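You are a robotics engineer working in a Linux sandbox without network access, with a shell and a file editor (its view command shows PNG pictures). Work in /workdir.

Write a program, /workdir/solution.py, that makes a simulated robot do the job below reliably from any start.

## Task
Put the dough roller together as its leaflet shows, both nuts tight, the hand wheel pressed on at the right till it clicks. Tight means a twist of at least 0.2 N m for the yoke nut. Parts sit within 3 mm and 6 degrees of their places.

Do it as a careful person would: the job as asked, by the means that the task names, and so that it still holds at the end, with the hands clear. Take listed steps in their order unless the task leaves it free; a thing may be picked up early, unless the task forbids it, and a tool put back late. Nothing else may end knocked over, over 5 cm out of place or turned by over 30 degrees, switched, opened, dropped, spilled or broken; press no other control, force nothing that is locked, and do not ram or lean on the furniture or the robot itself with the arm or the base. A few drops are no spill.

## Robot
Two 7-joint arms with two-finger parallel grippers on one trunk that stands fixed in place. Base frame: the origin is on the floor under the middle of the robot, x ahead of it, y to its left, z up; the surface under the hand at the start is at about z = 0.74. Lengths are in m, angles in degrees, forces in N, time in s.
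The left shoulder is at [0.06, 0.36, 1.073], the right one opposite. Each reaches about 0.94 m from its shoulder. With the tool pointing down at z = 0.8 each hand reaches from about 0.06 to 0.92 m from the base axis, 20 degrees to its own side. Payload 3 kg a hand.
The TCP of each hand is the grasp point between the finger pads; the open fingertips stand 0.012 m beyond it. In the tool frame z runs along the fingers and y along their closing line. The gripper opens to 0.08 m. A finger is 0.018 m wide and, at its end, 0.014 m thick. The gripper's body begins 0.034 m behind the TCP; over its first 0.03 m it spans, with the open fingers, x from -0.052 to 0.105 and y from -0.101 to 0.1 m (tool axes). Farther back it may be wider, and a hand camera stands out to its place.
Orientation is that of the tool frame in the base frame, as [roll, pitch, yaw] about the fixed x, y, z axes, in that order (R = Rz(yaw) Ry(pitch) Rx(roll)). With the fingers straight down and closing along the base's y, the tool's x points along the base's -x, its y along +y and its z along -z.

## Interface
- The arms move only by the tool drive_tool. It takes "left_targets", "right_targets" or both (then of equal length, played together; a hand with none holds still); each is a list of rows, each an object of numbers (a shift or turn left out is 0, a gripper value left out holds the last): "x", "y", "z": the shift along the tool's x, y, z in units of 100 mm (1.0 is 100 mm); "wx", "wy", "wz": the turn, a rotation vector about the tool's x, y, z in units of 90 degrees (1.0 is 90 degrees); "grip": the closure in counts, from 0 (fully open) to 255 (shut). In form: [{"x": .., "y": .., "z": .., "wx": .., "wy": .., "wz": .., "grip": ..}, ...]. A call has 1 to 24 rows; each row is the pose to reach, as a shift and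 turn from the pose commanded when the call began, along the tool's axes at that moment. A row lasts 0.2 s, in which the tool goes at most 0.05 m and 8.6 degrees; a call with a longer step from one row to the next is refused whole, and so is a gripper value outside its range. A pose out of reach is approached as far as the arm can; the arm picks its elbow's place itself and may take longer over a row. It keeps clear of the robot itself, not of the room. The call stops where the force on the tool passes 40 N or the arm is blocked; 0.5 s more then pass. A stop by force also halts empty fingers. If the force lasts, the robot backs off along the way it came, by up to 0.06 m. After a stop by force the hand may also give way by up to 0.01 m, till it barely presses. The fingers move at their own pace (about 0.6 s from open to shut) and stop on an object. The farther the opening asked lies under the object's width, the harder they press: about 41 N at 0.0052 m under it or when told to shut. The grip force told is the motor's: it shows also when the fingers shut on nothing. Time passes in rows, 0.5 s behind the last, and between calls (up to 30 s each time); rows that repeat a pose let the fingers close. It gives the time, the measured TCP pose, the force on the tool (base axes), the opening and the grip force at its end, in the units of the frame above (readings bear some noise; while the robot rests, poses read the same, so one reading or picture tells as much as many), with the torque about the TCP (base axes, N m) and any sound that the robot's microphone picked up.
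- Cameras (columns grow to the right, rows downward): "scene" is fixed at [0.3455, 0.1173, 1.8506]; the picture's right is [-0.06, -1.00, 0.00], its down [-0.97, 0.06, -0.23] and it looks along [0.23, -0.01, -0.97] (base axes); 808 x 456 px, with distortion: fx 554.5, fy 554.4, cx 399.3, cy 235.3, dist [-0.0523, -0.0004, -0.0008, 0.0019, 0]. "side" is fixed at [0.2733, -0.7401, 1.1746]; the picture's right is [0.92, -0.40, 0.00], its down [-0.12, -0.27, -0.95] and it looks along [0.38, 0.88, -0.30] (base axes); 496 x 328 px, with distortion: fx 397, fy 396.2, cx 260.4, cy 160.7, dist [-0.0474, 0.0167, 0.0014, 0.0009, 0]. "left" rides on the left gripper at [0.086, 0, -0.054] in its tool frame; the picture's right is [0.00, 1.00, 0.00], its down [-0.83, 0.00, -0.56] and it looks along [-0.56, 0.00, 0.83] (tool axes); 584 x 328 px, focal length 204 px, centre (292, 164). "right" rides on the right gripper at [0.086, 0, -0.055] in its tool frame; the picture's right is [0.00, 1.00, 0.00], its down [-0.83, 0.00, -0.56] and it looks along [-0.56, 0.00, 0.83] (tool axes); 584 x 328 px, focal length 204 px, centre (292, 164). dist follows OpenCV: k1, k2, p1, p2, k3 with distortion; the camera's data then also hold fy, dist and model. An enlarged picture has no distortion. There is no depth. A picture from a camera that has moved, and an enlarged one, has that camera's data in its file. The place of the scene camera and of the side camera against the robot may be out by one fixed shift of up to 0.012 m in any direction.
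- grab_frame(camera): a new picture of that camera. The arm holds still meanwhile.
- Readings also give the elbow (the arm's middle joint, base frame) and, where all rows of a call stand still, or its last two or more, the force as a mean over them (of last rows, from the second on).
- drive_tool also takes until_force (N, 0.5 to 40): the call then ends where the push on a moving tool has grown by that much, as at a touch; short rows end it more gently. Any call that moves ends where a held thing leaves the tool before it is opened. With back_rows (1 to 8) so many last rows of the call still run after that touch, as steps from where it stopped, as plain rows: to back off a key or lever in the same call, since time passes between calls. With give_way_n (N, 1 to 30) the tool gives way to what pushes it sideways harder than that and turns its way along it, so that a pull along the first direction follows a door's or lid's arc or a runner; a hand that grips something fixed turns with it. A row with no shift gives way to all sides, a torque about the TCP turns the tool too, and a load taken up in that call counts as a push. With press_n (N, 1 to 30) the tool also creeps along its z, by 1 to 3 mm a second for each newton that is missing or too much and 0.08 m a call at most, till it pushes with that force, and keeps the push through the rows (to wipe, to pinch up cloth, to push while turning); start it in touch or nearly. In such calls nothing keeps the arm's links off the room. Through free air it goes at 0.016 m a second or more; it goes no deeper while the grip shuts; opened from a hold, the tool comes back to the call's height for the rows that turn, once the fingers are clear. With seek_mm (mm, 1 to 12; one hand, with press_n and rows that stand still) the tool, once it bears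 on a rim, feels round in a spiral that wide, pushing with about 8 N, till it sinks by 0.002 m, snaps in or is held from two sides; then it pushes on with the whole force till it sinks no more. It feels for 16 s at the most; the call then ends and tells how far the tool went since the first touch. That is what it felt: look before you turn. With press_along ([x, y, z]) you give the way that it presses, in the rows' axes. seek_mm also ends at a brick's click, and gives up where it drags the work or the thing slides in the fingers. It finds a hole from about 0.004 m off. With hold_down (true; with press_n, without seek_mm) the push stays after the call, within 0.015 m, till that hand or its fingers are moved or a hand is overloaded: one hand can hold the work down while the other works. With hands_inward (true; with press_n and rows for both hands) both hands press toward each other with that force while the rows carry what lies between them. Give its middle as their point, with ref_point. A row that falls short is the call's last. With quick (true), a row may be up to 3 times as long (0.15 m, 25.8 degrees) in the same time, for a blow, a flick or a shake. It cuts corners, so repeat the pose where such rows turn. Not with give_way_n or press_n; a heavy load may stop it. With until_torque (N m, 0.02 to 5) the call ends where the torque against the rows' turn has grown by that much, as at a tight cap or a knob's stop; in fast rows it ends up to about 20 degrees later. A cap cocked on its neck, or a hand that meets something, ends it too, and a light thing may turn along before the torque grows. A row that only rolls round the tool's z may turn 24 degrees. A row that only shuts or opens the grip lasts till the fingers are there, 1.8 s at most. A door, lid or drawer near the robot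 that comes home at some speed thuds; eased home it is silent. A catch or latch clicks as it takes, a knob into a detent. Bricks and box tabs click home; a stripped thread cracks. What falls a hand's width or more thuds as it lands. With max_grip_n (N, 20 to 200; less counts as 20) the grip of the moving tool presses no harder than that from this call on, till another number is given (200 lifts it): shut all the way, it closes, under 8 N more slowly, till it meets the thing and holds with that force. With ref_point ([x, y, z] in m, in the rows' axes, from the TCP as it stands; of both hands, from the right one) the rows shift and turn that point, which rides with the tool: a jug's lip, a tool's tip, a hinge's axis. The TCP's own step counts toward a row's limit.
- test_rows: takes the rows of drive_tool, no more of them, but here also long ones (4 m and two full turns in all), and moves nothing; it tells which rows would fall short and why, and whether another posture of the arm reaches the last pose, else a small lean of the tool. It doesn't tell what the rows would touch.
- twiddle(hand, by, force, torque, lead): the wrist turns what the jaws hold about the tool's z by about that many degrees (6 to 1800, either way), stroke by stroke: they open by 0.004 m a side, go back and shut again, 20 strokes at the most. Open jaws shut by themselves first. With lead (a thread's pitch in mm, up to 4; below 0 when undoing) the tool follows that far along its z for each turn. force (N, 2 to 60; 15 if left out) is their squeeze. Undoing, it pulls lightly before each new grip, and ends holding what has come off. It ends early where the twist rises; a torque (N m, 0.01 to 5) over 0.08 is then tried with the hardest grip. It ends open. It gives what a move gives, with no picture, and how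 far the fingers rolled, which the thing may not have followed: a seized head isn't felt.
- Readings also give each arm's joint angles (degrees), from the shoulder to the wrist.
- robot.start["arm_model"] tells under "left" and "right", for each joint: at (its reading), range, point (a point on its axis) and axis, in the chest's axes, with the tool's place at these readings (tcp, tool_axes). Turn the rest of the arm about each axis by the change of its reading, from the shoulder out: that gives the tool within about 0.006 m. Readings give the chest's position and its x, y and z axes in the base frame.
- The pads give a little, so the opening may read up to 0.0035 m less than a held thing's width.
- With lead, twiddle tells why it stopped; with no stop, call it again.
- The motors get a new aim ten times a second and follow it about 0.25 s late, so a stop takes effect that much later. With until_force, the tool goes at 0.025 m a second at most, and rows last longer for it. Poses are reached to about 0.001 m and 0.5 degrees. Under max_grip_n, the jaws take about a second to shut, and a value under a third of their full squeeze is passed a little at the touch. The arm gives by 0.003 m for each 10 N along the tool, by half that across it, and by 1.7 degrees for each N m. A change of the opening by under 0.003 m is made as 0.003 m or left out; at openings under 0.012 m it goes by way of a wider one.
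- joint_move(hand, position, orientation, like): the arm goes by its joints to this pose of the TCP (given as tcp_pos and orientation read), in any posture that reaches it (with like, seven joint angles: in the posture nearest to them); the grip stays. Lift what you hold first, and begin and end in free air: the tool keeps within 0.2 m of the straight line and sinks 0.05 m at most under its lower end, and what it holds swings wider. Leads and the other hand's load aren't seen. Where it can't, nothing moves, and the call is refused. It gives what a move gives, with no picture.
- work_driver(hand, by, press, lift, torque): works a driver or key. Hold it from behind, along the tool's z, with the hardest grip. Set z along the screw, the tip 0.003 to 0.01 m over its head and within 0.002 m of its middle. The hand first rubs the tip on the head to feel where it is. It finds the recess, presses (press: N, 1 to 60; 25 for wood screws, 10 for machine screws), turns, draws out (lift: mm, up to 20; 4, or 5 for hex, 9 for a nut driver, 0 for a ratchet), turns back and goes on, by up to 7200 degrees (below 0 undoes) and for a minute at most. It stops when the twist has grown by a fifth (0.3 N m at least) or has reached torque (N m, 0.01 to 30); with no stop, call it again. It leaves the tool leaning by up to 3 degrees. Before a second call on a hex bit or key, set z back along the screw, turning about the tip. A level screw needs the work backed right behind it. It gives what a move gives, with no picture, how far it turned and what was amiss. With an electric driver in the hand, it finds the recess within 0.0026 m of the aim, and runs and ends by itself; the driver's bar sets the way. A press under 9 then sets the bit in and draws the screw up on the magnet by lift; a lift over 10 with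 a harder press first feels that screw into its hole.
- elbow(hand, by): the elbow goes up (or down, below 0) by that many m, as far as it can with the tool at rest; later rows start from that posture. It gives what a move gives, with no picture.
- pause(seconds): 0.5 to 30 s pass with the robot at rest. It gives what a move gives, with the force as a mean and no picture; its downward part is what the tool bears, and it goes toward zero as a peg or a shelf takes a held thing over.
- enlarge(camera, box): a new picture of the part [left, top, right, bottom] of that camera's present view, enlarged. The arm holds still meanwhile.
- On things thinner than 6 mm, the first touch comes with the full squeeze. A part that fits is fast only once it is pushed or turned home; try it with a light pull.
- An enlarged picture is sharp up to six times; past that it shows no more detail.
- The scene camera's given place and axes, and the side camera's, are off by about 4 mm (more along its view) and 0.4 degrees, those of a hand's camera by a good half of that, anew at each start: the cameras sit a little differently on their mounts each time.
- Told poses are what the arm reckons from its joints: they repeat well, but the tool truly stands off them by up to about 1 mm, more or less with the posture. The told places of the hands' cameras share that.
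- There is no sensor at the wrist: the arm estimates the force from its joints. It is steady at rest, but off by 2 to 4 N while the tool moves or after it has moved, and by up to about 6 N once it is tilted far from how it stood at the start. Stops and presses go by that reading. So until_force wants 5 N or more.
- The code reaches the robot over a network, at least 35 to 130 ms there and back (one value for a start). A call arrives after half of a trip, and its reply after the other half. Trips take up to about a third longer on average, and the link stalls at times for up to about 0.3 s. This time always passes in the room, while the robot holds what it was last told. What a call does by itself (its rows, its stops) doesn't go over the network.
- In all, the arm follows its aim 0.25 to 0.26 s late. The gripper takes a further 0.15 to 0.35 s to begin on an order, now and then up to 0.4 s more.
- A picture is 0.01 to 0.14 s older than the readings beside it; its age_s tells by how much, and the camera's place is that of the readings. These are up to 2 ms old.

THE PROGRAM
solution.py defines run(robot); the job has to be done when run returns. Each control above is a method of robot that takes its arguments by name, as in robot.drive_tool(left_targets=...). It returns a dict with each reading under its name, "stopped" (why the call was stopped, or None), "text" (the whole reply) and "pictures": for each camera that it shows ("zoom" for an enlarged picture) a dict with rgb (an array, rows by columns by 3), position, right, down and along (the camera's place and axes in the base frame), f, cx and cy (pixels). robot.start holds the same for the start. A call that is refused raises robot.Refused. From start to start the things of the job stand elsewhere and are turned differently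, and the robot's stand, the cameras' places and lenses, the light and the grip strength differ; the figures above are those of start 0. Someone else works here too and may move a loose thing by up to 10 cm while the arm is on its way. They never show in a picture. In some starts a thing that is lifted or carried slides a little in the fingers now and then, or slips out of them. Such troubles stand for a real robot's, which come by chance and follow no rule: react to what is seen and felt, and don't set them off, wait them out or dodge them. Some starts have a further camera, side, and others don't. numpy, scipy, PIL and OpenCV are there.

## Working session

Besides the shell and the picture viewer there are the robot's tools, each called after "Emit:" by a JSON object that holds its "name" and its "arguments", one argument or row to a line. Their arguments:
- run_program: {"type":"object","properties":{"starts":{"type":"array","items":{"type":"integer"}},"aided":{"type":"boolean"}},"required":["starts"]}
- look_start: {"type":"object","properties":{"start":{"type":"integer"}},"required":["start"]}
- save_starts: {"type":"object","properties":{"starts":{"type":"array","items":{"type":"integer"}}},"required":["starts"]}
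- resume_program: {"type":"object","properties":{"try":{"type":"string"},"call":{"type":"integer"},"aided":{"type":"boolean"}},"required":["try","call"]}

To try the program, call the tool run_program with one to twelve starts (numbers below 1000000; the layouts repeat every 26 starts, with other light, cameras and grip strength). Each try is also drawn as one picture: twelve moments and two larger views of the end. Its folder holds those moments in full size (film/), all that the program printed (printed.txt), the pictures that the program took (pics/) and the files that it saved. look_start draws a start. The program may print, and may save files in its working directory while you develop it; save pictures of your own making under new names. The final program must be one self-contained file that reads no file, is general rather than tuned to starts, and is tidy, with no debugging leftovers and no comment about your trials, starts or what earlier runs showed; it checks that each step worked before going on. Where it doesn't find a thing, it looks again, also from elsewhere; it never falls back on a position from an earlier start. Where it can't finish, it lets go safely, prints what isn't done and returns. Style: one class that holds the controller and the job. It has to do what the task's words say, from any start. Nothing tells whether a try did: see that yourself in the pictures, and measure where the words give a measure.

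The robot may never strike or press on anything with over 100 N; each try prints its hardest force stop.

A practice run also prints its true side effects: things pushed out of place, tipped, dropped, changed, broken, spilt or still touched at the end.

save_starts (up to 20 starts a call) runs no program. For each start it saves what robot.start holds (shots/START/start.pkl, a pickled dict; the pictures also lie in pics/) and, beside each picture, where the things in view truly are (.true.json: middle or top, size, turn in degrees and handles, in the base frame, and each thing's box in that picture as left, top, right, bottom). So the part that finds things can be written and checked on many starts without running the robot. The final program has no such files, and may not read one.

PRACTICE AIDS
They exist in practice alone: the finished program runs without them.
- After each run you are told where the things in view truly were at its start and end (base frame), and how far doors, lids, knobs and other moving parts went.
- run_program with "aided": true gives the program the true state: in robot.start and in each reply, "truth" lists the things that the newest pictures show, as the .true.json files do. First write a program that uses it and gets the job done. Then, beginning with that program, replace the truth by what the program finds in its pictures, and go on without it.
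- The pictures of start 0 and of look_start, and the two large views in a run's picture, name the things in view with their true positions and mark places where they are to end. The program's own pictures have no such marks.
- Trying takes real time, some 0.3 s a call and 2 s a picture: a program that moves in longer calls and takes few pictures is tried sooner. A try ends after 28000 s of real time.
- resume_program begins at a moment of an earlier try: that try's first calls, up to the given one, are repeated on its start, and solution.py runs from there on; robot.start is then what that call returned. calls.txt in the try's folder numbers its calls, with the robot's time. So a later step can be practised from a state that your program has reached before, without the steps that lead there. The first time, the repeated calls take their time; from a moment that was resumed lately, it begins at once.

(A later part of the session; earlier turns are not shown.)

Emit:
{"name": "run_program", "arguments": {
  "starts": [96,97,98,99,100,101,102,103,104,105,106,107]
}}

```text
start 96: the program ran to its end; ended at 1366 s after 930 calls; force stops 0; side effects: none; picture: runs/065_start96/film.png
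truly, at the start (base frame, m): roller frame middle [0.363, 0.311, 0.818], turned 103.0 degrees; drive roller middle [0.564, 0.62, 0.772], turned 0.0 degrees; pressure roller middle [0.494, 0.629, 0.772], turned 1.0 degrees; bronze bearing middle [0.531, 0.437, 0.763], turned 120.0 degrees; blue spacer middle [0.59, 0.472, 0.77], turned -3.0 degrees; roller yoke middle [0.574, 0.369, 0.758], turned 154.0 degrees; dough chute middle [0.307, 0.611, 0.759], turned 43.0 degrees; bronze bearing middle [0.377, 0.71, 0.763], turned 51.0 degrees; blue spacer middle [0.525, 0.295, 0.77], turned -178.0 degrees; roller yoke middle [0.578, 0.066, 0.758], turned -68.0 degrees; dough chute middle [0.337, 0.083, 0.759], turned 97.0 degrees; yoke nut middle [0.429, 0.144, 0.759], turned -52.0 degrees; yoke nut middle [0.42, 0.087, 0.759], turned 112.0 degrees; hand wheel middle [0.546, 0.007, 0.792], turned 180.0 degrees; dough roller board middle [0.444, 0.354, 0.755], turned -90.0 degrees
truly, at the end (base frame, m): roller frame middle [0.361, 0.309, 0.818], turned 102.0 degrees; drive roller middle [0.359, 0.316, 0.818], turned -168.0 degrees; pressure roller middle [0.361, 0.309, 0.855], turned -168.0 degrees; bronze bearing middle [0.376, 0.235, 0.808], turned 102.0 degrees; blue spacer middle [0.345, 0.383, 0.837], turned -78.0 degrees; roller yoke middle [0.376, 0.236, 0.869], turned 102.0 degrees; dough chute middle [0.314, 0.298, 0.837], turned 102.0 degrees; bronze bearing middle [0.345, 0.382, 0.808], turned 102.0 degrees; blue spacer middle [0.377, 0.235, 0.837], turned 102.0 degrees; roller yoke middle [0.345, 0.382, 0.869], turned 102.0 degrees; dough chute middle [0.407, 0.318, 0.837], turned 102.0 degrees; yoke nut middle [0.326, 0.378, 0.882], turned -40.0 degrees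; yoke nut middle [0.358, 0.232, 0.882], turned -159.0 degrees; hand wheel middle [0.337, 0.416, 0.818], turned -168.0 degrees; dough roller board middle [0.445, 0.353, 0.755], turned -90.0 degrees
The dough roller is put together.
calls 930 sim 1366 real 2451 cpu 122 take#311 review#328 insert#720 review#738 insert#832 review#849

start 97: the program ran to its end; ended at 1615 s after 1300 calls; force stops 0; side effects: none; picture: runs/065_start97/film.png
truly, at the start (base frame, m): roller frame middle [0.474, 0.375, 0.818], turned 159.0 degrees; drive roller middle [0.564, 0.593, 0.772], turned 0.0 degrees; pressure roller middle [0.494, 0.602, 0.772], turned 0.0 degrees; bronze bearing middle [0.38, 0.661, 0.763], turned 147.0 degrees; blue spacer middle [0.287, 0.363, 0.77], turned 80.0 degrees; roller yoke middle [0.328, 0.207, 0.758], turned 15.0 degrees; dough chute middle [0.303, 0.653, 0.759], turned -93.0 degrees; bronze bearing middle [0.294, 0.417, 0.763], turned 33.0 degrees; blue spacer middle [0.304, 0.304, 0.77], turned 134.0 degrees; roller yoke middle [0.564, 0.053, 0.758], turned -66.0 degrees; dough chute middle [0.378, -0.015, 0.759], turned 173.0 degrees; yoke nut middle [0.313, 0.124, 0.759], turned 131.0 degrees; yoke nut middle [0.409, 0.089, 0.759], turned 177.0 degrees; hand wheel middle [0.542, -0.02, 0.792], turned 180.0 degrees; dough roller board middle [0.443, 0.327, 0.755], turned -90.0 degrees
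truly, at the end (base frame, m): roller frame middle [0.474, 0.375, 0.818], turned 159.0 degrees; drive roller middle [0.467, 0.377, 0.818], turned -111.0 degrees; pressure roller middle [0.476, 0.374, 0.855], turned -112.0 degrees; bronze bearing middle [0.544, 0.347, 0.808], turned 159.0 degrees; blue spacer middle [0.405, 0.402, 0.837], turned 159.0 degrees; roller yoke middle [0.405, 0.402, 0.869], turned -21.0 degrees; dough chute middle [0.457, 0.329, 0.837], turned 159.0 degrees; bronze bearing middle [0.405, 0.402, 0.808], turned -21.0 degrees; blue spacer middle [0.545, 0.347, 0.837], turned 159.0 degrees; roller yoke middle [0.545, 0.347, 0.869], turned -21.0 degrees; dough chute middle [0.491, 0.42, 0.837], turned -21.0 degrees; yoke nut middle [0.397, 0.384, 0.882], turned 114.0 degrees; yoke nut middle [0.537, 0.329, 0.882], turned -40.0 degrees; hand wheel middle [0.372, 0.414, 0.818], turned -111.0 degrees
The dough roller is put together.
calls 1300 sim 1616 real 2867 cpu 453 insert#256 locate#274 review#376 travel#435 insert#435 fell_in#435 locate#449 review#586 travel#846 insert#846 fell_in#846 locate#854 review#938 locate#1086 review#1232

start 98: the program ran to its end; ended at 899 s after 598 calls; force stops 0; side effects: none; picture: runs/065_start98/film.png
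truly, at the start (base frame, m): roller frame middle [0.475, 0.37, 0.818], turned -90.0 degrees; drive roller middle [0.565, 0.636, 0.772], turned 0.0 degrees; pressure roller middle [0.495, 0.645, 0.772], turned 0.0 degrees; bronze bearing middle [0.584, 0.502, 0.763], turned 157.0 degrees; blue spacer middle [0.322, 0.587, 0.77], turned -72.0 degrees; roller yoke middle [0.469, 0.075, 0.758], turned 105.0 degrees; dough chute middle [0.322, 0.741, 0.759], turned -38.0 degrees; bronze bearing middle [0.305, 0.497, 0.763], turned 4.0 degrees; blue spacer middle [0.319, 0.418, 0.77], turned -116.0 degrees; roller yoke middle [0.574, 0.17, 0.758], turned 64.0 degrees; dough chute middle [0.328, 0.096, 0.759], turned 111.0 degrees; yoke nut middle [0.354, 0.268, 0.759], turned -39.0 degrees; yoke nut middle [0.445, 0.146, 0.759], turned 4.0 degrees; hand wheel middle [0.546, 0.024, 0.792], turned 180.0 degrees; dough roller board middle [0.445, 0.37, 0.755], turned -90.0 degrees; lid finial middle [0.74, 0.517, 1.386], turned -90.0 degrees
truly, at the end (base frame, m): roller frame middle [0.476, 0.371, 0.818], turned -91.0 degrees; drive roller middle [0.476, 0.363, 0.818], turned 180.0 degrees; pressure roller middle [0.476, 0.371, 0.855], turned -1.0 degrees; bronze bearing middle [0.477, 0.446, 0.808], turned 89.0 degrees; blue spacer middle [0.475, 0.296, 0.837], turned -91.0 degrees; roller yoke middle [0.476, 0.296, 0.869], turned 89.0 degrees; dough chute middle [0.428, 0.371, 0.837], turned -90.0 degrees; bronze bearing middle [0.475, 0.296, 0.808], turned -91.0 degrees; blue spacer middle [0.477, 0.446, 0.837], turned -91.0 degrees; roller yoke middle [0.477, 0.446, 0.869], turned 90.0 degrees; dough chute middle [0.524, 0.37, 0.837], turned 89.0 degrees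; yoke nut middle [0.494, 0.296, 0.882], turned 16.0 degrees; yoke nut middle [0.496, 0.446, 0.882], turned 150.0 degrees; hand wheel middle [0.476, 0.261, 0.818], turned 0.0 degrees; dough roller board middle [0.445, 0.37, 0.755], turned -90.0 degrees
The dough roller is put together.
calls 598 sim 899 real 1693 cpu 95 take#271 locate#279 review#290

start 99: the program ran to its end; ended at 1033 s after 689 calls; force stops 0; side effects: none; picture: runs/065_start99/film.png
truly, at the start (base frame, m): roller frame middle [0.507, 0.386, 0.818], turned 93.0 degrees; drive roller middle [0.615, 0.686, 0.772], turned 0.0 degrees; pressure roller middle [0.545, 0.695, 0.772], turned 1.0 degrees; bronze bearing middle [0.431, 0.58, 0.763], turned 15.0 degrees; blue spacer middle [0.332, 0.529, 0.77], turned 127.0 degrees; roller yoke middle [0.637, 0.494, 0.758], turned 178.0 degrees; dough chute middle [0.429, 0.657, 0.759], turned -169.0 degrees; bronze bearing middle [0.558, 0.568, 0.763], turned 104.0 degrees; blue spacer middle [0.394, 0.764, 0.77], turned -118.0 degrees; roller yoke middle [0.484, 0.044, 0.758], turned -78.0 degrees; dough chute middle [0.404, 0.185, 0.759], turned -96.0 degrees; yoke nut middle [0.494, 0.251, 0.759], turned -106.0 degrees; yoke nut middle [0.528, 0.206, 0.759], turned 175.0 degrees; hand wheel middle [0.596, 0.074, 0.792], turned 180.0 degrees
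truly, at the end (base frame, m): roller frame middle [0.509, 0.386, 0.818], turned 93.0 degrees; drive roller middle [0.508, 0.393, 0.818], turned -177.0 degrees; pressure roller middle [0.508, 0.384, 0.855], turned 2.0 degrees; bronze bearing middle [0.512, 0.31, 0.808], turned -87.0 degrees; blue spacer middle [0.505, 0.46, 0.837], turned 92.0 degrees; roller yoke middle [0.505, 0.46, 0.869], turned 93.0 degrees; dough chute middle [0.557, 0.387, 0.837], turned 92.0 degrees; bronze bearing middle [0.505, 0.46, 0.808], turned 92.0 degrees; blue spacer middle [0.512, 0.31, 0.837], turned -87.0 degrees; roller yoke middle [0.512, 0.311, 0.869], turned -87.0 degrees; dough chute middle [0.461, 0.384, 0.837], turned 92.0 degrees; yoke nut middle [0.486, 0.46, 0.882], turned -26.0 degrees; yoke nut middle [0.493, 0.31, 0.882], turned -85.0 degrees; hand wheel middle [0.503, 0.495, 0.818], turned 3.0 degrees
The dough roller is put together.
calls 689 sim 1033 real 1894 cpu 113 take#288 locate#297 review#306 sight#632 insert#632 review#645 sight#653 insert#653 review#666

start 100: the program ran to its end; ended at 1024 s after 636 calls; force stops 0; side effects: none; picture: runs/065_start100/film.png
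truly, at the start (base frame, m): roller frame middle [0.625, 0.12, 0.818], turned -90.0 degrees; drive roller middle [0.715, 0.386, 0.772], turned 0.0 degrees; pressure roller middle [0.645, 0.395, 0.772], turned 0.0 degrees; bronze bearing middle [0.62, 0.255, 0.763], turned 104.0 degrees; blue spacer middle [0.443, 0.242, 0.77], turned -99.0 degrees; roller yoke middle [0.658, -0.032, 0.758], turned -107.0 degrees; dough chute middle [0.511, 0.493, 0.759], turned 155.0 degrees; bronze bearing middle [0.543, 0.322, 0.763], turned -93.0 degrees; blue spacer middle [0.737, 0.036, 0.77], turned -121.0 degrees; roller yoke middle [0.496, -0.229, 0.758], turned -85.0 degrees; dough chute middle [0.455, 0.118, 0.759], turned -66.0 degrees; yoke nut middle [0.547, -0.042, 0.759], turned 9.0 degrees; yoke nut middle [0.619, -0.151, 0.759], turned 174.0 degrees; hand wheel middle [0.696, -0.226, 0.792], turned 180.0 degrees; dough roller board middle [0.595, 0.12, 0.755], turned -90.0 degrees; roast peanut dish middle [0.902, -0.059, 1.389], turned -90.0 degrees
truly, at the end (base frame, m): roller frame middle [0.626, 0.119, 0.818], turned -91.0 degrees; drive roller middle [0.627, 0.112, 0.819], turned 0.0 degrees; pressure roller middle [0.626, 0.119, 0.855], turned 0.0 degrees; bronze bearing middle [0.627, 0.195, 0.808], turned -91.0 degrees; blue spacer middle [0.627, 0.195, 0.837], turned -91.0 degrees; roller yoke middle [0.625, 0.044, 0.869], turned -91.0 degrees; dough chute middle [0.675, 0.118, 0.837], turned 89.0 degrees; bronze bearing middle [0.626, 0.044, 0.808], turned 90.0 degrees; blue spacer middle [0.626, 0.044, 0.837], turned 90.0 degrees; roller yoke middle [0.627, 0.194, 0.869], turned -90.0 degrees; dough chute middle [0.579, 0.12, 0.837], turned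 89.0 degrees; yoke nut middle [0.647, 0.194, 0.882], turned -102.0 degrees; yoke nut middle [0.645, 0.044, 0.882], turned -133.0 degrees; hand wheel middle [0.626, 0.009, 0.819], turned 0.0 degrees
The dough roller is put together.
calls 636 sim 1024 real 1772 cpu 89

start 101: the program ran to its end; ended at 1570 s after 1110 calls; force stops 0; side effects: none; picture: runs/065_start101/film.png
truly, at the start (base frame, m): roller frame middle [0.668, -0.004, 0.818], turned -135.0 degrees; drive roller middle [0.92, 0.121, 0.772], turned -45.0 degrees; pressure roller middle [0.877, 0.177, 0.772], turned -45.0 degrees; bronze bearing middle [0.86, 0.249, 0.763], turned -17.0 degrees; blue spacer middle [0.529, 0.127, 0.77], turned -104.0 degrees; roller yoke middle [0.585, 0.071, 0.758], turned 112.0 degrees; dough chute middle [0.702, 0.224, 0.759], turned -75.0 degrees; bronze bearing middle [0.816, 0.321, 0.763], turned 105.0 degrees; blue spacer middle [0.641, 0.165, 0.77], turned -126.0 degrees; roller yoke middle [0.353, -0.161, 0.758], turned -155.0 degrees; dough chute middle [0.54, -0.215, 0.759], turned -77.0 degrees; yoke nut middle [0.512, 0.008, 0.759], turned 10.0 degrees; yoke nut middle [0.438, -0.155, 0.759], turned 128.0 degrees; hand wheel middle [0.473, -0.299, 0.792], turned 135.0 degrees
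truly, at the end (base frame, m): roller frame middle [0.668, -0.004, 0.818], turned -137.0 degrees; drive roller middle [0.663, -0.009, 0.818], turned 134.0 degrees; pressure roller middle [0.668, -0.003, 0.855], turned 133.0 degrees; bronze bearing middle [0.614, -0.056, 0.808], turned -137.0 degrees; blue spacer middle [0.614, -0.055, 0.837], turned 43.0 degrees; roller yoke middle [0.614, -0.055, 0.869], turned 43.0 degrees; dough chute middle [0.636, 0.031, 0.837], turned 43.0 degrees; bronze bearing middle [0.724, 0.048, 0.808], turned 43.0 degrees; blue spacer middle [0.724, 0.048, 0.837], turned -137.0 degrees; roller yoke middle [0.723, 0.048, 0.869], turned 44.0 degrees; dough chute middle [0.701, -0.038, 0.837], turned 43.0 degrees; yoke nut middle [0.627, -0.069, 0.882], turned 21.0 degrees; yoke nut middle [0.736, 0.034, 0.882], turned 98.0 degrees; hand wheel middle [0.589, -0.079, 0.818], turned 134.0 degrees
The dough roller is put together.
calls 1110 sim 1570 real 2487 cpu 326 locate#143 set_down#143 fell_in#143 review#168 locate#203 set_down#203 fell_in#203 review#228 locate#238 review#477 plan#477 review#503 travel#721 insert#721 fell_in#721 review#740 travel#756 insert#756 confirm#780 fell_in#780 review#799

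start 102: the program ran to its end; ended at 1367 s after 898 calls; force stops 0; side effects: none; picture: runs/065_start102/film.png
truly, at the start (base frame, m): roller frame middle [0.633, -0.083, 0.818], turned 42.0 degrees; drive roller middle [0.875, 0.08, 0.772], turned -45.0 degrees; pressure roller middle [0.832, 0.136, 0.772], turned -45.0 degrees; bronze bearing middle [0.844, 0.293, 0.758], turned 129.0 degrees; blue spacer middle [0.779, 0.28, 0.77], turned -136.0 degrees; roller yoke middle [0.296, -0.177, 0.758], turned 120.0 degrees; dough chute middle [0.706, 0.115, 0.759], turned -146.0 degrees; bronze bearing middle [0.595, 0.115, 0.763], turned 47.0 degrees; blue spacer middle [0.555, -0.004, 0.77], turned -76.0 degrees; roller yoke middle [0.323, -0.241, 0.758], turned -179.0 degrees; dough chute middle [0.455, 0.018, 0.759], turned -124.0 degrees; yoke nut middle [0.427, -0.12, 0.759], turned -164.0 degrees; yoke nut middle [0.408, -0.215, 0.759], turned -78.0 degrees; hand wheel middle [0.425, -0.337, 0.792], turned 134.0 degrees; dough roller board middle [0.601, -0.022, 0.755], turned -135.0 degrees; dough roller leaflet middle [0.846, -0.231, 0.873], turned -122.0 degrees
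truly, at the end (base frame, m): roller frame middle [0.632, -0.083, 0.818], turned 41.0 degrees; drive roller middle [0.637, -0.078, 0.818], turned -49.0 degrees; pressure roller middle [0.632, -0.083, 0.855], turned -49.0 degrees; bronze bearing middle [0.688, -0.033, 0.808], turned -139.0 degrees; blue spacer middle [0.688, -0.033, 0.837], turned -139.0 degrees; roller yoke middle [0.576, -0.132, 0.869], turned 41.0 degrees; dough chute middle [0.6, -0.047, 0.837], turned -139.0 degrees; bronze bearing middle [0.575, -0.133, 0.808], turned 41.0 degrees; blue spacer middle [0.575, -0.133, 0.837], turned 41.0 degrees; roller yoke middle [0.688, -0.034, 0.869], turned -138.0 degrees; dough chute middle [0.664, -0.119, 0.837], turned -139.0 degrees; yoke nut middle [0.562, -0.118, 0.882], turned -55.0 degrees; yoke nut middle [0.676, -0.019, 0.882], turned 50.0 degrees; hand wheel middle [0.714, -0.01, 0.818], turned -49.0 degrees
The dough roller is put together.
calls 898 sim 1366 real 2319 cpu 232 travel#210 insert#210 fell_in#210 review#301 travel#391 insert#391 fell_in#391 review#414 sight#440 insert#440 review#462

start 103: the program ran to its end; ended at 1198 s after 820 calls; force stops 0; side effects: none; picture: runs/065_start103/film.png
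truly, at the start (base frame, m): roller frame middle [0.393, 0.397, 0.818], turned -12.0 degrees; drive roller middle [0.565, 0.636, 0.772], turned 0.0 degrees; pressure roller middle [0.495, 0.645, 0.772], turned 0.0 degrees; bronze bearing middle [0.446, 0.714, 0.763], turned -79.0 degrees; blue spacer middle [0.546, 0.38, 0.77], turned -70.0 degrees; roller yoke middle [0.567, 0.448, 0.758], turned 41.0 degrees; dough chute middle [0.313, 0.632, 0.759], turned -113.0 degrees; bronze bearing middle [0.364, 0.738, 0.763], turned -120.0 degrees; blue spacer middle [0.372, 0.272, 0.77], turned -173.0 degrees; roller yoke middle [0.515, 0.223, 0.758], turned 180.0 degrees; dough chute middle [0.338, 0.179, 0.759], turned 85.0 degrees; yoke nut middle [0.464, 0.157, 0.759], turned -56.0 degrees; yoke nut middle [0.395, 0.088, 0.759], turned -93.0 degrees; hand wheel middle [0.546, 0.024, 0.792], turned 180.0 degrees; dough roller board middle [0.445, 0.37, 0.755], turned -90.0 degrees
truly, at the end (base frame, m): roller frame middle [0.392, 0.398, 0.818], turned -12.0 degrees; drive roller middle [0.399, 0.396, 0.818], turned 78.0 degrees; pressure roller middle [0.392, 0.398, 0.855], turned -102.0 degrees; bronze bearing middle [0.465, 0.382, 0.808], turned 168.0 degrees; blue spacer middle [0.465, 0.382, 0.837], turned -12.0 degrees; roller yoke middle [0.319, 0.413, 0.869], turned -12.0 degrees; dough chute middle [0.382, 0.351, 0.837], turned 168.0 degrees; bronze bearing middle [0.318, 0.414, 0.808], turned 168.0 degrees; blue spacer middle [0.318, 0.414, 0.837], turned -12.0 degrees; roller yoke middle [0.465, 0.381, 0.869], turned 167.0 degrees; dough chute middle [0.402, 0.444, 0.837], turned 168.0 degrees; yoke nut middle [0.469, 0.4, 0.882], turned -98.0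 degrees; yoke nut middle [0.323, 0.432, 0.882], turned -98.0 degrees; hand wheel middle [0.499, 0.375, 0.818], turned 78.0 degrees; dough roller board middle [0.445, 0.37, 0.755], turned -90.0 degrees
The dough roller is put together.
calls 820 sim 1198 real 2026 cpu 117 take#70 locate#89 review#101 travel#142 review#172 plan#668 review#684 plan#684 review#696 sight#753 insert#753 review#768 sight#778 insert#778 review#793

start 104: the program ran to its end; ended at 1124 s after 756 calls; force stops 0; side effects: none; picture: runs/065_start104/film.png
truly, at the start (base frame, m): roller frame middle [0.687, 0.064, 0.818], turned 141.0 degrees; drive roller middle [0.765, 0.336, 0.772], turned 0.0 degrees; pressure roller middle [0.695, 0.345, 0.772], turned 0.0 degrees; bronze bearing middle [0.844, 0.387, 0.752], turned -153.0 degrees; blue spacer middle [0.503, 0.071, 0.77], turned 132.0 degrees; roller yoke middle [0.768, -0.199, 0.758], turned -80.0 degrees; dough chute middle [0.533, 0.428, 0.759], turned 118.0 degrees; bronze bearing middle [0.669, 0.213, 0.763], turned -171.0 degrees; blue spacer middle [0.527, 0.15, 0.77], turned -107.0 degrees; roller yoke middle [0.514, -0.054, 0.758], turned 123.0 degrees; dough chute middle [0.537, -0.184, 0.759], turned -40.0 degrees; yoke nut middle [0.658, -0.085, 0.759], turned -29.0 degrees; yoke nut middle [0.636, -0.209, 0.759], turned -163.0 degrees; hand wheel middle [0.746, -0.276, 0.792], turned 180.0 degrees
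truly, at the end (base frame, m): roller frame middle [0.686, 0.064, 0.818], turned 141.0 degrees; drive roller middle [0.68, 0.068, 0.818], turned -129.0 degrees; pressure roller middle [0.687, 0.063, 0.855], turned 51.0 degrees; bronze bearing middle [0.745, 0.016, 0.808], turned -39.0 degrees; blue spacer middle [0.745, 0.016, 0.837], turned 141.0 degrees; roller yoke middle [0.745, 0.017, 0.869], turned -39.0 degrees; dough chute middle [0.657, 0.026, 0.837], turned -39.0 degrees; bronze bearing middle [0.628, 0.11, 0.808], turned 142.0 degrees; blue spacer middle [0.628, 0.11, 0.837], turned -38.0 degrees; roller yoke middle [0.628, 0.111, 0.869], turned 141.0 degrees; dough chute middle [0.716, 0.101, 0.837], turned -39.0 degrees; yoke nut middle [0.616, 0.096, 0.882], turned 84.0 degrees; yoke nut middle [0.733, 0.002, 0.882], turned -46.0 degrees; hand wheel middle [0.6, 0.132, 0.818], turned -128.0 degrees
The dough roller is put together.
calls 756 sim 1124 real 1851 cpu 143 locate#264 review#288

start 105: the program ran to its end; ended at 1124 s after 689 calls; force stops 0; side effects: none; picture: runs/065_start105/film.png
truly, at the start (base frame, m): roller frame middle [0.668, -0.004, 0.818], turned -135.0 degrees; drive roller middle [0.92, 0.121, 0.772], turned -45.0 degrees; pressure roller middle [0.877, 0.177, 0.772], turned -45.0 degrees; bronze bearing middle [0.622, 0.132, 0.763], turned -134.0 degrees; blue spacer middle [0.859, 0.255, 0.77], turned 19.0 degrees; roller yoke middle [0.482, -0.221, 0.758], turned 38.0 degrees; dough chute middle [0.779, 0.295, 0.759], turned -124.0 degrees; bronze bearing middle [0.656, 0.191, 0.763], turned 172.0 degrees; blue spacer middle [0.486, 0.033, 0.77], turned -163.0 degrees; roller yoke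 middle [0.622, -0.134, 0.758], turned -138.0 degrees; dough chute middle [0.367, -0.091, 0.759], turned -139.0 degrees; yoke nut middle [0.523, -0.115, 0.759], turned -129.0 degrees; yoke nut middle [0.463, -0.152, 0.759], turned -135.0 degrees; hand wheel middle [0.473, -0.299, 0.792], turned 135.0 degrees; new year tray board middle [0.924, -0.292, 1.366], turned -135.0 degrees; dough roller leaflet middle [0.823, -0.247, 0.873], turned -132.0 degrees
truly, at the end (base frame, m): roller frame middle [0.666, -0.001, 0.818], turned -135.0 degrees; drive roller middle [0.661, -0.007, 0.818], turned 135.0 degrees; pressure roller middle [0.666, -0.002, 0.855], turned 135.0 degrees; bronze bearing middle [0.613, -0.055, 0.808], turned -135.0 degrees; blue spacer middle [0.613, -0.054, 0.837], turned 45.0 degrees; roller yoke middle [0.614, -0.054, 0.869], turned 45.0 degrees; dough chute middle [0.632, 0.032, 0.837], turned -135.0 degrees; bronze bearing middle [0.719, 0.052, 0.808], turned -135.0 degrees; blue spacer middle [0.719, 0.052, 0.837], turned -135.0 degrees; roller yoke middle [0.719, 0.052, 0.869], turned -135.0 degrees; dough chute middle [0.7, -0.035, 0.837], turned -135.0 degrees; yoke nut middle [0.627, -0.068, 0.882], turned 81.0 degrees; yoke nut middle [0.733, 0.038, 0.882], turned -121.0 degrees; hand wheel middle [0.589, -0.08, 0.818], turned 135.0 degrees
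The dough roller is put together.
calls 689 sim 1124 real 2057 cpu 134 locate#151 set_down#151 fell_in#151 locate#159 review#180 locate#217 review#241

start 106: the program ran to its end; ended at 1052 s after 618 calls; force stops 0; side effects: none; picture: runs/065_start106/film.png
truly, at the start (base frame, m): roller frame middle [0.531, 0.069, 0.818], turned -3.0 degrees; drive roller middle [0.665, 0.336, 0.772], turned 0.0 degrees; pressure roller middle [0.595, 0.345, 0.772], turned 1.0 degrees; bronze bearing middle [0.616, 0.196, 0.763], turned 28.0 degrees; blue spacer middle [0.523, 0.403, 0.77], turned -27.0 degrees; roller yoke middle [0.553, -0.271, 0.758], turned 132.0 degrees; dough chute middle [0.413, 0.24, 0.759], turned 85.0 degrees; bronze bearing middle [0.415, 0.439, 0.763], turned 0.0 degrees; blue spacer middle [0.396, 0.013, 0.77], turned -137.0 degrees; roller yoke middle [0.47, -0.262, 0.758], turned -44.0 degrees; dough chute middle [0.389, -0.202, 0.759], turned -91.0 degrees; yoke nut middle [0.518, -0.091, 0.759], turned 103.0 degrees; yoke nut middle [0.493, -0.18, 0.759], turned 111.0 degrees; hand wheel middle [0.646, -0.276, 0.792], turned 180.0 degrees; green pea dish middle [0.852, -0.203, 1.389], turned -90.0 degrees; roast peanut dish middle [0.852, -0.109, 1.389], turned -90.0 degrees
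truly, at the end (base frame, m): roller frame middle [0.531, 0.067, 0.818], turned -2.0 degrees; drive roller middle [0.538, 0.066, 0.819], turned 88.0 degrees; pressure roller middle [0.531, 0.067, 0.855], turned -92.0 degrees; bronze bearing middle [0.605, 0.064, 0.808], turned -2.0 degrees; blue spacer middle [0.455, 0.07, 0.837], turned 178.0 degrees; roller yoke middle [0.605, 0.064, 0.869], turned -2.0 degrees; dough chute middle [0.532, 0.114, 0.837], turned 178.0 degrees; bronze bearing middle [0.455, 0.069, 0.808], turned 178.0 degrees; blue spacer middle [0.605, 0.064, 0.837], turned 178.0 degrees; roller yoke middle [0.456, 0.07, 0.869], turned 178.0 degrees; dough chute middle [0.529, 0.018, 0.837], turned 178.0 degrees; yoke nut middle [0.606, 0.083, 0.882], turned 81.0 degrees; yoke nut middle [0.456, 0.089, 0.882], turned 77.0 degrees; hand wheel middle [0.64, 0.063, 0.819], turned 88.0 degrees
The dough roller is put together.
calls 618 sim 1052 real 1953 cpu 93

start 107: the program ran to its end; ended at 1349 s after 959 calls; force stops 0; side effects: none; picture: runs/065_start107/film.png
truly, at the start (base frame, m): roller frame middle [0.657, -0.204, 0.818], turned 136.0 degrees; drive roller middle [0.885, -0.056, 0.772], turned -45.0 degrees; pressure roller middle [0.841, 0.0, 0.772], turned -45.0 degrees; bronze bearing middle [0.745, -0.128, 0.763], turned 3.0 degrees; blue spacer middle [0.571, -0.088, 0.77], turned 108.0 degrees; roller yoke middle [0.299, -0.323, 0.758], turned 116.0 degrees; dough chute middle [0.74, 0.104, 0.759], turned -141.0 degrees; bronze bearing middle [0.696, -0.004, 0.763], turned 135.0 degrees; blue spacer middle [0.601, 0.054, 0.77], turned 32.0 degrees; roller yoke middle [0.475, -0.368, 0.758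], turned 81.0 degrees; dough chute middle [0.445, -0.138, 0.759], turned 37.0 degrees; yoke nut middle [0.491, -0.185, 0.759], turned 30.0 degrees; yoke nut middle [0.393, -0.321, 0.759], turned 113.0 degrees; hand wheel middle [0.438, -0.475, 0.792], turned 135.0 degrees; green pea dish middle [0.635, -0.57, 1.389], turned -135.0 degrees; dough roller board middle [0.612, -0.159, 0.755], turned -135.0 degrees
truly, at the end (base frame, m): roller frame middle [0.656, -0.207, 0.818], turned 134.0 degrees; drive roller middle [0.651, -0.202, 0.819], turned -135.0 degrees; pressure roller middle [0.656, -0.206, 0.855], turned -136.0 degrees; bronze bearing middle [0.709, -0.261, 0.808], turned -46.0 degrees; blue spacer middle [0.604, -0.153, 0.837], turned -45.0 degrees; roller yoke middle [0.604, -0.153, 0.869], turned 134.0 degrees; dough chute middle [0.622, -0.24, 0.837], turned 134.0 degrees; bronze bearing middle [0.604, -0.153, 0.808], turned 134.0 degrees; blue spacer middle [0.709, -0.261, 0.837], turned -46.0 degrees; roller yoke middle [0.708, -0.26, 0.869], turned -46.0 degrees; dough chute middle [0.69, -0.173, 0.837], turned 134.0 degrees; yoke nut middle [0.59, -0.166, 0.882], turned 32.0 degrees; yoke nut middle [0.695, -0.274, 0.882], turned -98.0 degrees; hand wheel middle [0.579, -0.129, 0.819], turned -135.0 degrees; green pea dish middle [0.635, -0.57, 1.389], turned -135.0 degrees
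The dough roller is put together.
calls 959 sim 1349 real 2249 cpu 155 travel#89 insert#89 confirm#119 fell_in#119 review#149 sight#166 insert#166 review#192 travel#239 set_down#239 fell_in#239 review#265 take#277 review#302 travel#504 insert#504 review#524 sight#530 insert#530 confirm#553 fell_in#553 review#575
```

```bash
cd /workdir; ls; ls runs | tail -15; cat build.sh; wc -l src/*.py; cat chk64.py | head -30; cat chk.py
```

```text
build.sh
cal_left0.pkl
cams.py
chk.py
chk58.py
chk64.py
dev.py
devlog.py
e1.py
e10.py
e11.py
e12.py
e13.py
e2.py
e3.py
e4.py
e5.py
e6.py
e7.py
e8.py
e9.py
ed.py
empty.py
emu.py
ex1.py
ex2.py
ex3.py
ex4.py
exlib.py
g1.py
g1b.py
g2.py
geo.py
kin_test.py
lg.py
lint.py
mont.py
off.py
pc.py
pics
pm.py
probe.py
runs
sf.py
shots
show.py
solution.py
src
start0
strokes.py
t1.py
t10.py
t11.py
t12.py
t13.py
t13b.py
t14.py
t15.py
t16.py
t17.py
t18.py
t19.py
t2.py
t20.py
t21.py
t22.py
t23.py
t24.py
t25.py
t26.py
t27.py
t28.py
t29.py
t3.py
t30.py
t31.py
t32.py
t33.py
t34.py
t35.py
t36.py
t37.py
t38.py
t39.py
t4.py
t40.py
t41.py
t42.py
t43.py
t44.py
t45.py
t46.py
t47.py
t48.py
t49.py
t5.py
t50.py
t51.py
t52.py
t53.py
t54.py
t55.py
t56.py
t57.py
t58.py
t59.py
t6.py
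t60.py
t61.py
t62.py
t63.py
t7.py
t8.py
t9.py
t_kin.py
t_v1.py
t_v2.py
tmp
v
x1.py
x10.py
x11.py
x12.py
x2.py
x3.py
x30.py
x31.py
x32.py
x33.py
x34.py
x35.py
x36.py
x4.py
x5.py
x6.py
x7.py
x8.py
x9.py
064_start93
064_start94
064_start95
065_start100
065_start101
065_start102
065_start103
065_start104
065_start105
065_start106
065_start107
065_start96
065_start97
065_start98
065_start99
#!/bin/sh
# build.sh -> final ; build.sh x.py -> dev build with logging and x.py
cd /workdir
if [ -z "$1" ]; then cat src/*.py > solution.py; else cat src/*.py devlog.py "$@" > solution.py; fi
python3 -c "import ast;ast.parse(open('solution.py').read())"
    88 src/a_geometry.py
   243 src/b_shapes.py
   262 src/c_vision.py
   275 src/d_parts.py
   284 src/e_space.py
   224 src/f1_robot.py
   156 src/f2_find.py
   215 src/f3_plan.py
   389 src/f4_work.py
  2136 total
from chk import check
D={
71:"474 375 158|D 467 377 818 -111|P 473 375 855 69|B 404 402 808 -21|S 404 402 837 158|Y 543 348 869 -22|C 457 330 837 159|B 544 347 808 -22|S 544 347 837 158|Y 404 402 869 -22|C 492 419 837 -21|N 397 384 882 0|N 537 329 882 0|W 372 414 818 -111",
81:"654 -214 131|D 649 -209 818 41|P 654 -214 855 -140|B 704 -271 808 -49|S 605 -157 837 -50|Y 606 -157 869 -49|C 618 -246 837 131|B 605 -157 808 131|S 704 -271 837 -49|Y 703 -270 869 130|C 691 -182 837 131|N 591 -170 882 0|N 689 -283 882 0|W 583 -131 818 41",
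75:"668 -3 -134|D 663 -8 818 136|P 668 -3 855 136|B 616 -57 808 -134|S 616 -56 837 46|Y 616 -56 869 46|C 634 31 837 46|B 721 51 808 46|S 721 51 837 -134|Y 720 51 869 46|C 702 -36 837 46|N 629 -70 882 0|N 734 38 882 0|W 592 -82 818 136",
76:"632 -80 44|D 637 -74 818 -45|P 631 -80 855 134|B 685 -27 808 -135|S 578 -132 837 -136|Y 578 -132 869 45|C 598 -45 837 -136|B 578 -132 808 44|S 685 -27 837 -135|Y 686 -28 869 -135|C 666 -114 837 -135|N 672 -13 882 0|N 565 -118 882 0|W 710 -2 818 -45",
90:"520 422 -89|D 521 415 819 2|P 520 422 855 2|B 522 347 808 92|S 519 498 837 -89|Y 521 348 869 -89|C 568 424 837 -88|B 518 498 808 -89|S 522 347 837 -88|Y 518 497 869 -89|C 472 421 837 -89|N 537 497 882 0|N 541 348 882 0|W 524 312 819 2",
91:"463 396 -60|D 467 390 818 30|P 463 396 855 30|B 425 461 808 120|S 425 462 837 -60|Y 426 461 869 -60|C 421 372 837 120|B 501 331 808 -60|S 501 331 837 120|Y 501 331 869 -60|C 505 420 837 -60|N 442 470 882 0|N 517 341 882 0|W 518 301 818 30",
92:"381 381 151|D 374 384 818 -119|P 380 381 855 -119|B 447 344 808 -29|S 315 418 837 -29|Y 315 418 869 -30|C 358 338 837 151|B 315 418 808 -29|S 447 344 837 151|Y 446 344 869 151|C 405 422 837 151|N 306 400 882 0|N 437 328 882 0|W 285 434 818 -119",
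93:"602 -3 -39|D 607 -9 818 51|P 602 -3 855 51|B 543 44 808 141|S 543 44 837 141|Y 660 -51 869 -39|C 571 -41 837 -39|B 660 -51 808 -39|S 660 -51 837 141|Y 543 44 869 -39|C 632 34 837 -39|N 555 59 882 0|N 672 -36 882 0|W 687 -73 818 51",
94:"575 70 -90|D 576 63 818 1|P 575 71 855 0|B 576 -5 808 -89|S 575 146 837 90|Y 575 145 869 90|C 623 71 837 -90|B 575 146 808 90|S 576 -5 837 -89|Y 576 -5 869 91|C 528 70 837 90|N 595 -5 882 0|N 594 145 882 0|W 577 -39 818 -179",
95:"476 371 -91|D 476 363 818 180|P 476 370 855 -1|B 477 446 808 -91|S 477 446 837 89|Y 475 296 869 -91|C 428 371 837 -91|B 475 296 808 89|S 475 296 837 90|Y 477 445 869 89|C 523 370 837 89|N 494 295 882 0|N 496 445 882 0|W 475 261 818 0"}
for s,t in D.items(): check(s,t)
import numpy as np
# frame x y yaw ; then (kind x y z yaw) at the end, copied from the run's report (mm)
D={
13:"458 398 -57|D 462 392 818 33|P 458 399 855 33|B 417 462 808 123|S 417 462 837 -57|Y 418 461 869 -57|C 418 372 837 -58|B 499 335 808 123|S 499 335 837 123|Y 499 336 869 -57|C 498 424 837 -57|N 515 345 882 0|N 434 471 882 0|W 518 306 818 33",
14:"389 381 154|D 382 384 818 -115|P 389 381 855 -116|B 321 413 808 -25|S 321 413 837 -25|Y 321 413 869 -26|C 368 338 837 154|B 457 348 808 -26|S 457 348 837 154|Y 457 348 869 154|C 410 424 837 154|N 313 396 882 0|N 448 331 882 0|W 290 428 818 -115",
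15:"595 7 -37|D 601 2 819 54|P 594 7 855 53|B 534 51 808 143|S 534 51 837 143|Y 535 51 869 -37|C 566 -32 837 -37|B 655 -38 808 -36|S 655 -38 837 144|Y 655 -38 869 -37|C 623 45 837 143|N 547 67 882 0|N 667 -23 882 0|W 684 -58 819 54",
16:"575 70 -90|D 575 63 819 0|P 575 70 855 0|B 575 -5 808 -90|S 575 146 837 90|Y 575 145 869 90|C 623 70 837 -90|B 575 146 808 -90|S 575 -5 837 -90|Y 575 -5 869 90|C 527 70 837 90|N 594 145 882 0|N 594 -5 882 0|W 576 -40 819 0",
17:"473 373 -88|D 474 365 818 -178|P 473 373 855 -178|B 475 298 808 -88|S 470 448 837 92|Y 475 298 869 -88|C 425 371 837 -89|B 470 448 808 92|S 475 297 837 -88|Y 471 447 869 91|C 521 374 837 92|N 489 448 882 0|N 494 298 882 0|W 477 263 818 2",
18:"361 314 105|D 359 322 819 -165|P 361 314 855 -166|B 380 241 808 105|S 341 387 837 104|Y 380 241 869 105|C 314 303 837 104|B 342 387 808 105|S 379 241 837 105|Y 341 387 869 104|C 407 326 837 104|N 323 382 882 0|N 361 237 882 0|W 334 421 819 -165",
19:"473 376 159|D 466 378 819 -111|P 473 375 855 69|B 544 348 808 159|S 403 402 837 159|Y 403 402 869 -20|C 457 331 837 159|B 403 402 808 -21|S 544 349 837 159|Y 542 349 869 159|C 490 420 837 -21|N 396 384 882 0|N 536 331 882 0|W 371 415 819 -111",
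20:"471 373 -88|D 471 365 819 -177|P 471 373 855 3|B 475 298 808 93|S 468 448 837 -88|Y 468 448 869 92|C 423 371 837 -88|B 468 448 808 93|S 475 298 837 -87|Y 474 298 869 92|C 519 375 837 93|N 487 449 882 0|N 493 299 882 0|W 477 263 819 3",
21:"499 387 91|D 498 395 818 1|P 498 387 855 1|B 499 312 808 -89|S 497 463 837 91|Y 500 313 869 91|C 547 387 837 90|B 497 462 808 91|S 499 312 837 -89|Y 498 462 869 91|C 451 386 837 91|N 478 462 882 0|N 480 312 882 0|W 496 497 818 -179",
22:"625 120 -90|D 625 113 819 0|P 625 120 855 0|B 625 196 808 90|S 625 196 837 -90|Y 625 45 869 -89|C 673 120 837 90|B 625 45 808 90|S 625 45 837 90|Y 625 195 869 -90|C 577 121 837 90|N 644 195 882 0|N 644 45 882 0|W 626 10 819 0",
23:"658 8 -135|D 653 2 818 136|P 658 8 855 135|B 605 -46 808 -134|S 605 -45 837 46|Y 711 61 869 45|C 692 -26 837 45|B 711 61 808 45|S 712 61 837 -135|Y 605 -45 869 -135|C 625 42 837 45|N 725 47 882 0|N 619 -59 882 0|W 581 -71 818 136",
24:"629 -82 40|D 635 -77 818 -49|P 630 -82 855 -50|B 572 -131 808 40|S 571 -130 837 -140|Y 572 -130 869 40|C 598 -45 837 -140|B 686 -33 808 41|S 686 -34 837 -139|Y 686 -34 869 -140|C 661 -119 837 -140|N 559 -115 882 0|N 674 -19 882 0|W 713 -10 818 -49"}
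S={'D':[(9,0,818.7)],'P':[(0,0,855.3)],'B':[(75,0,807.7),(-75,0,807.7)],'S':[(75,0,837),(-75,0,837)],'Y':[(75,0,868.6),(-75,0,868.6)],'C':[(0,48,836.7),(0,-48,836.7)],'N':[(75,19.2,881.6),(-75,19.2,881.6)],'W':[(111.4,0,818.7)]}
def check(s,t):
    f,*ps=t.split('|'); fx,fy,fa=map(float,f.split()); a=np.radians(fa); R=np.array([[np.cos(a),np.sin(a)],[-np.sin(a),np.cos(a)]]); w={}; ang=0
    for p in ps:
        k,*v=p.split(); x,y,z,t=map(float,v); q=np.r_[R@(x-fx,y-fy),z]; w[k]=max(w.get(k,0),min(np.linalg.norm(q-c) for c in S[k]))
        if k!='N': ang=max(ang,abs((t-fa+45)%90-45))
    print(s,len(ps),' '.join('%s%.1f'%kv for kv in w.items()),'worst %.1f mm %.0f deg'%(max(w.values()),ang))
if __name__=='__main__':
    for s,t in D.items(): check(s,t)
```

```bash
cd /workdir; ls -ld --time-style=full-iso runs/064_* runs/065_* | awk '{print $7,$9}' | sort; python3 lint.py; cp solution.py tmp/solution_065_dev.py; ./build.sh; wc solution.py; grep -n -i -E "log|debug|truth|open\(|pickle|start[0-9 ]|trial|todo" solution.py | head -30; grep -n "print(" solution.py; grep -n "^class \|^def run" solution.py
```

```text
04:29:32.801097766 runs/064_start93
04:29:47.829098484 runs/064_start92
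04:31:44.085104042 runs/064_start91
04:32:03.709104980 runs/064_start90
04:32:06.605105118 runs/064_start75
04:32:26.165106054 runs/064_start71
04:32:41.921106807 runs/064_start94
04:34:28.033111880 runs/064_start76
04:37:52.689121663 runs/064_start95
04:41:52.401133123 runs/064_start81
05:19:09.365240064 runs/065_start98
05:20:31.401243986 runs/065_start100
05:22:09.993248699 runs/065_start104
05:22:29.833249648 runs/065_start99
05:23:46.725253324 runs/065_start106
05:25:05.129257072 runs/065_start103
05:26:00.201259705 runs/065_start105
05:28:37.477267223 runs/065_start107
05:30:21.845272213 runs/065_start102
05:32:30.677278372 runs/065_start96
05:33:11.477280322 runs/065_start101
05:39:13.493297629 runs/065_start97
unused ['__init__']
no doc: ['__init__']
2136 lines
  2136  14095 111107 solution.py
100:    return np.c_[start + along[:, None] * direction, np.tile(direction, (count, 1))]
129:        ends.append(np.array([start - across, start + across + length * AXES[axis]]))
284:            boxes.append([start - half, start + half + length * AXES[axis]])
326:            foot = start + radius * (ratio * toward + side * aside)
747:WHEEL = kind("hand wheel", wheel_shape(), [shift(STUB_START - HUB_X, 0, DRIVE_Z)], wheel_grasps(),
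768:        ends = apply(where, [start, start + length * AXES[axis]])[:, 2]
1042:    return least_squares(lambda trial: np.r_[step_of(back @ hand_motion(arm, trial)), trial[2]], angles).x
1104:    """Poses from over the start to over the goal, round the shoulder and the wrist's stop."""
1138:        steps += [start @ motion(move * (k + 1) / count) for k in range(count)]
1139:        start = goal
1945:        for _ in range(int(360 * (THREAD_START / PITCH + 2) / stroke) + 6):
1948:            overdue = lead > THREAD_START + 0.3
1979:            arm, start = self.arms[side], pose(self.frame[:3, 0] * 7) @ tools[index]
2129:            print(f"Stopped: {trouble}. Not fitted: {undone}.")
2131:            print("The dough roller is put together.")
1168:class DoughRollerJob:
2135:def run(robot):
```

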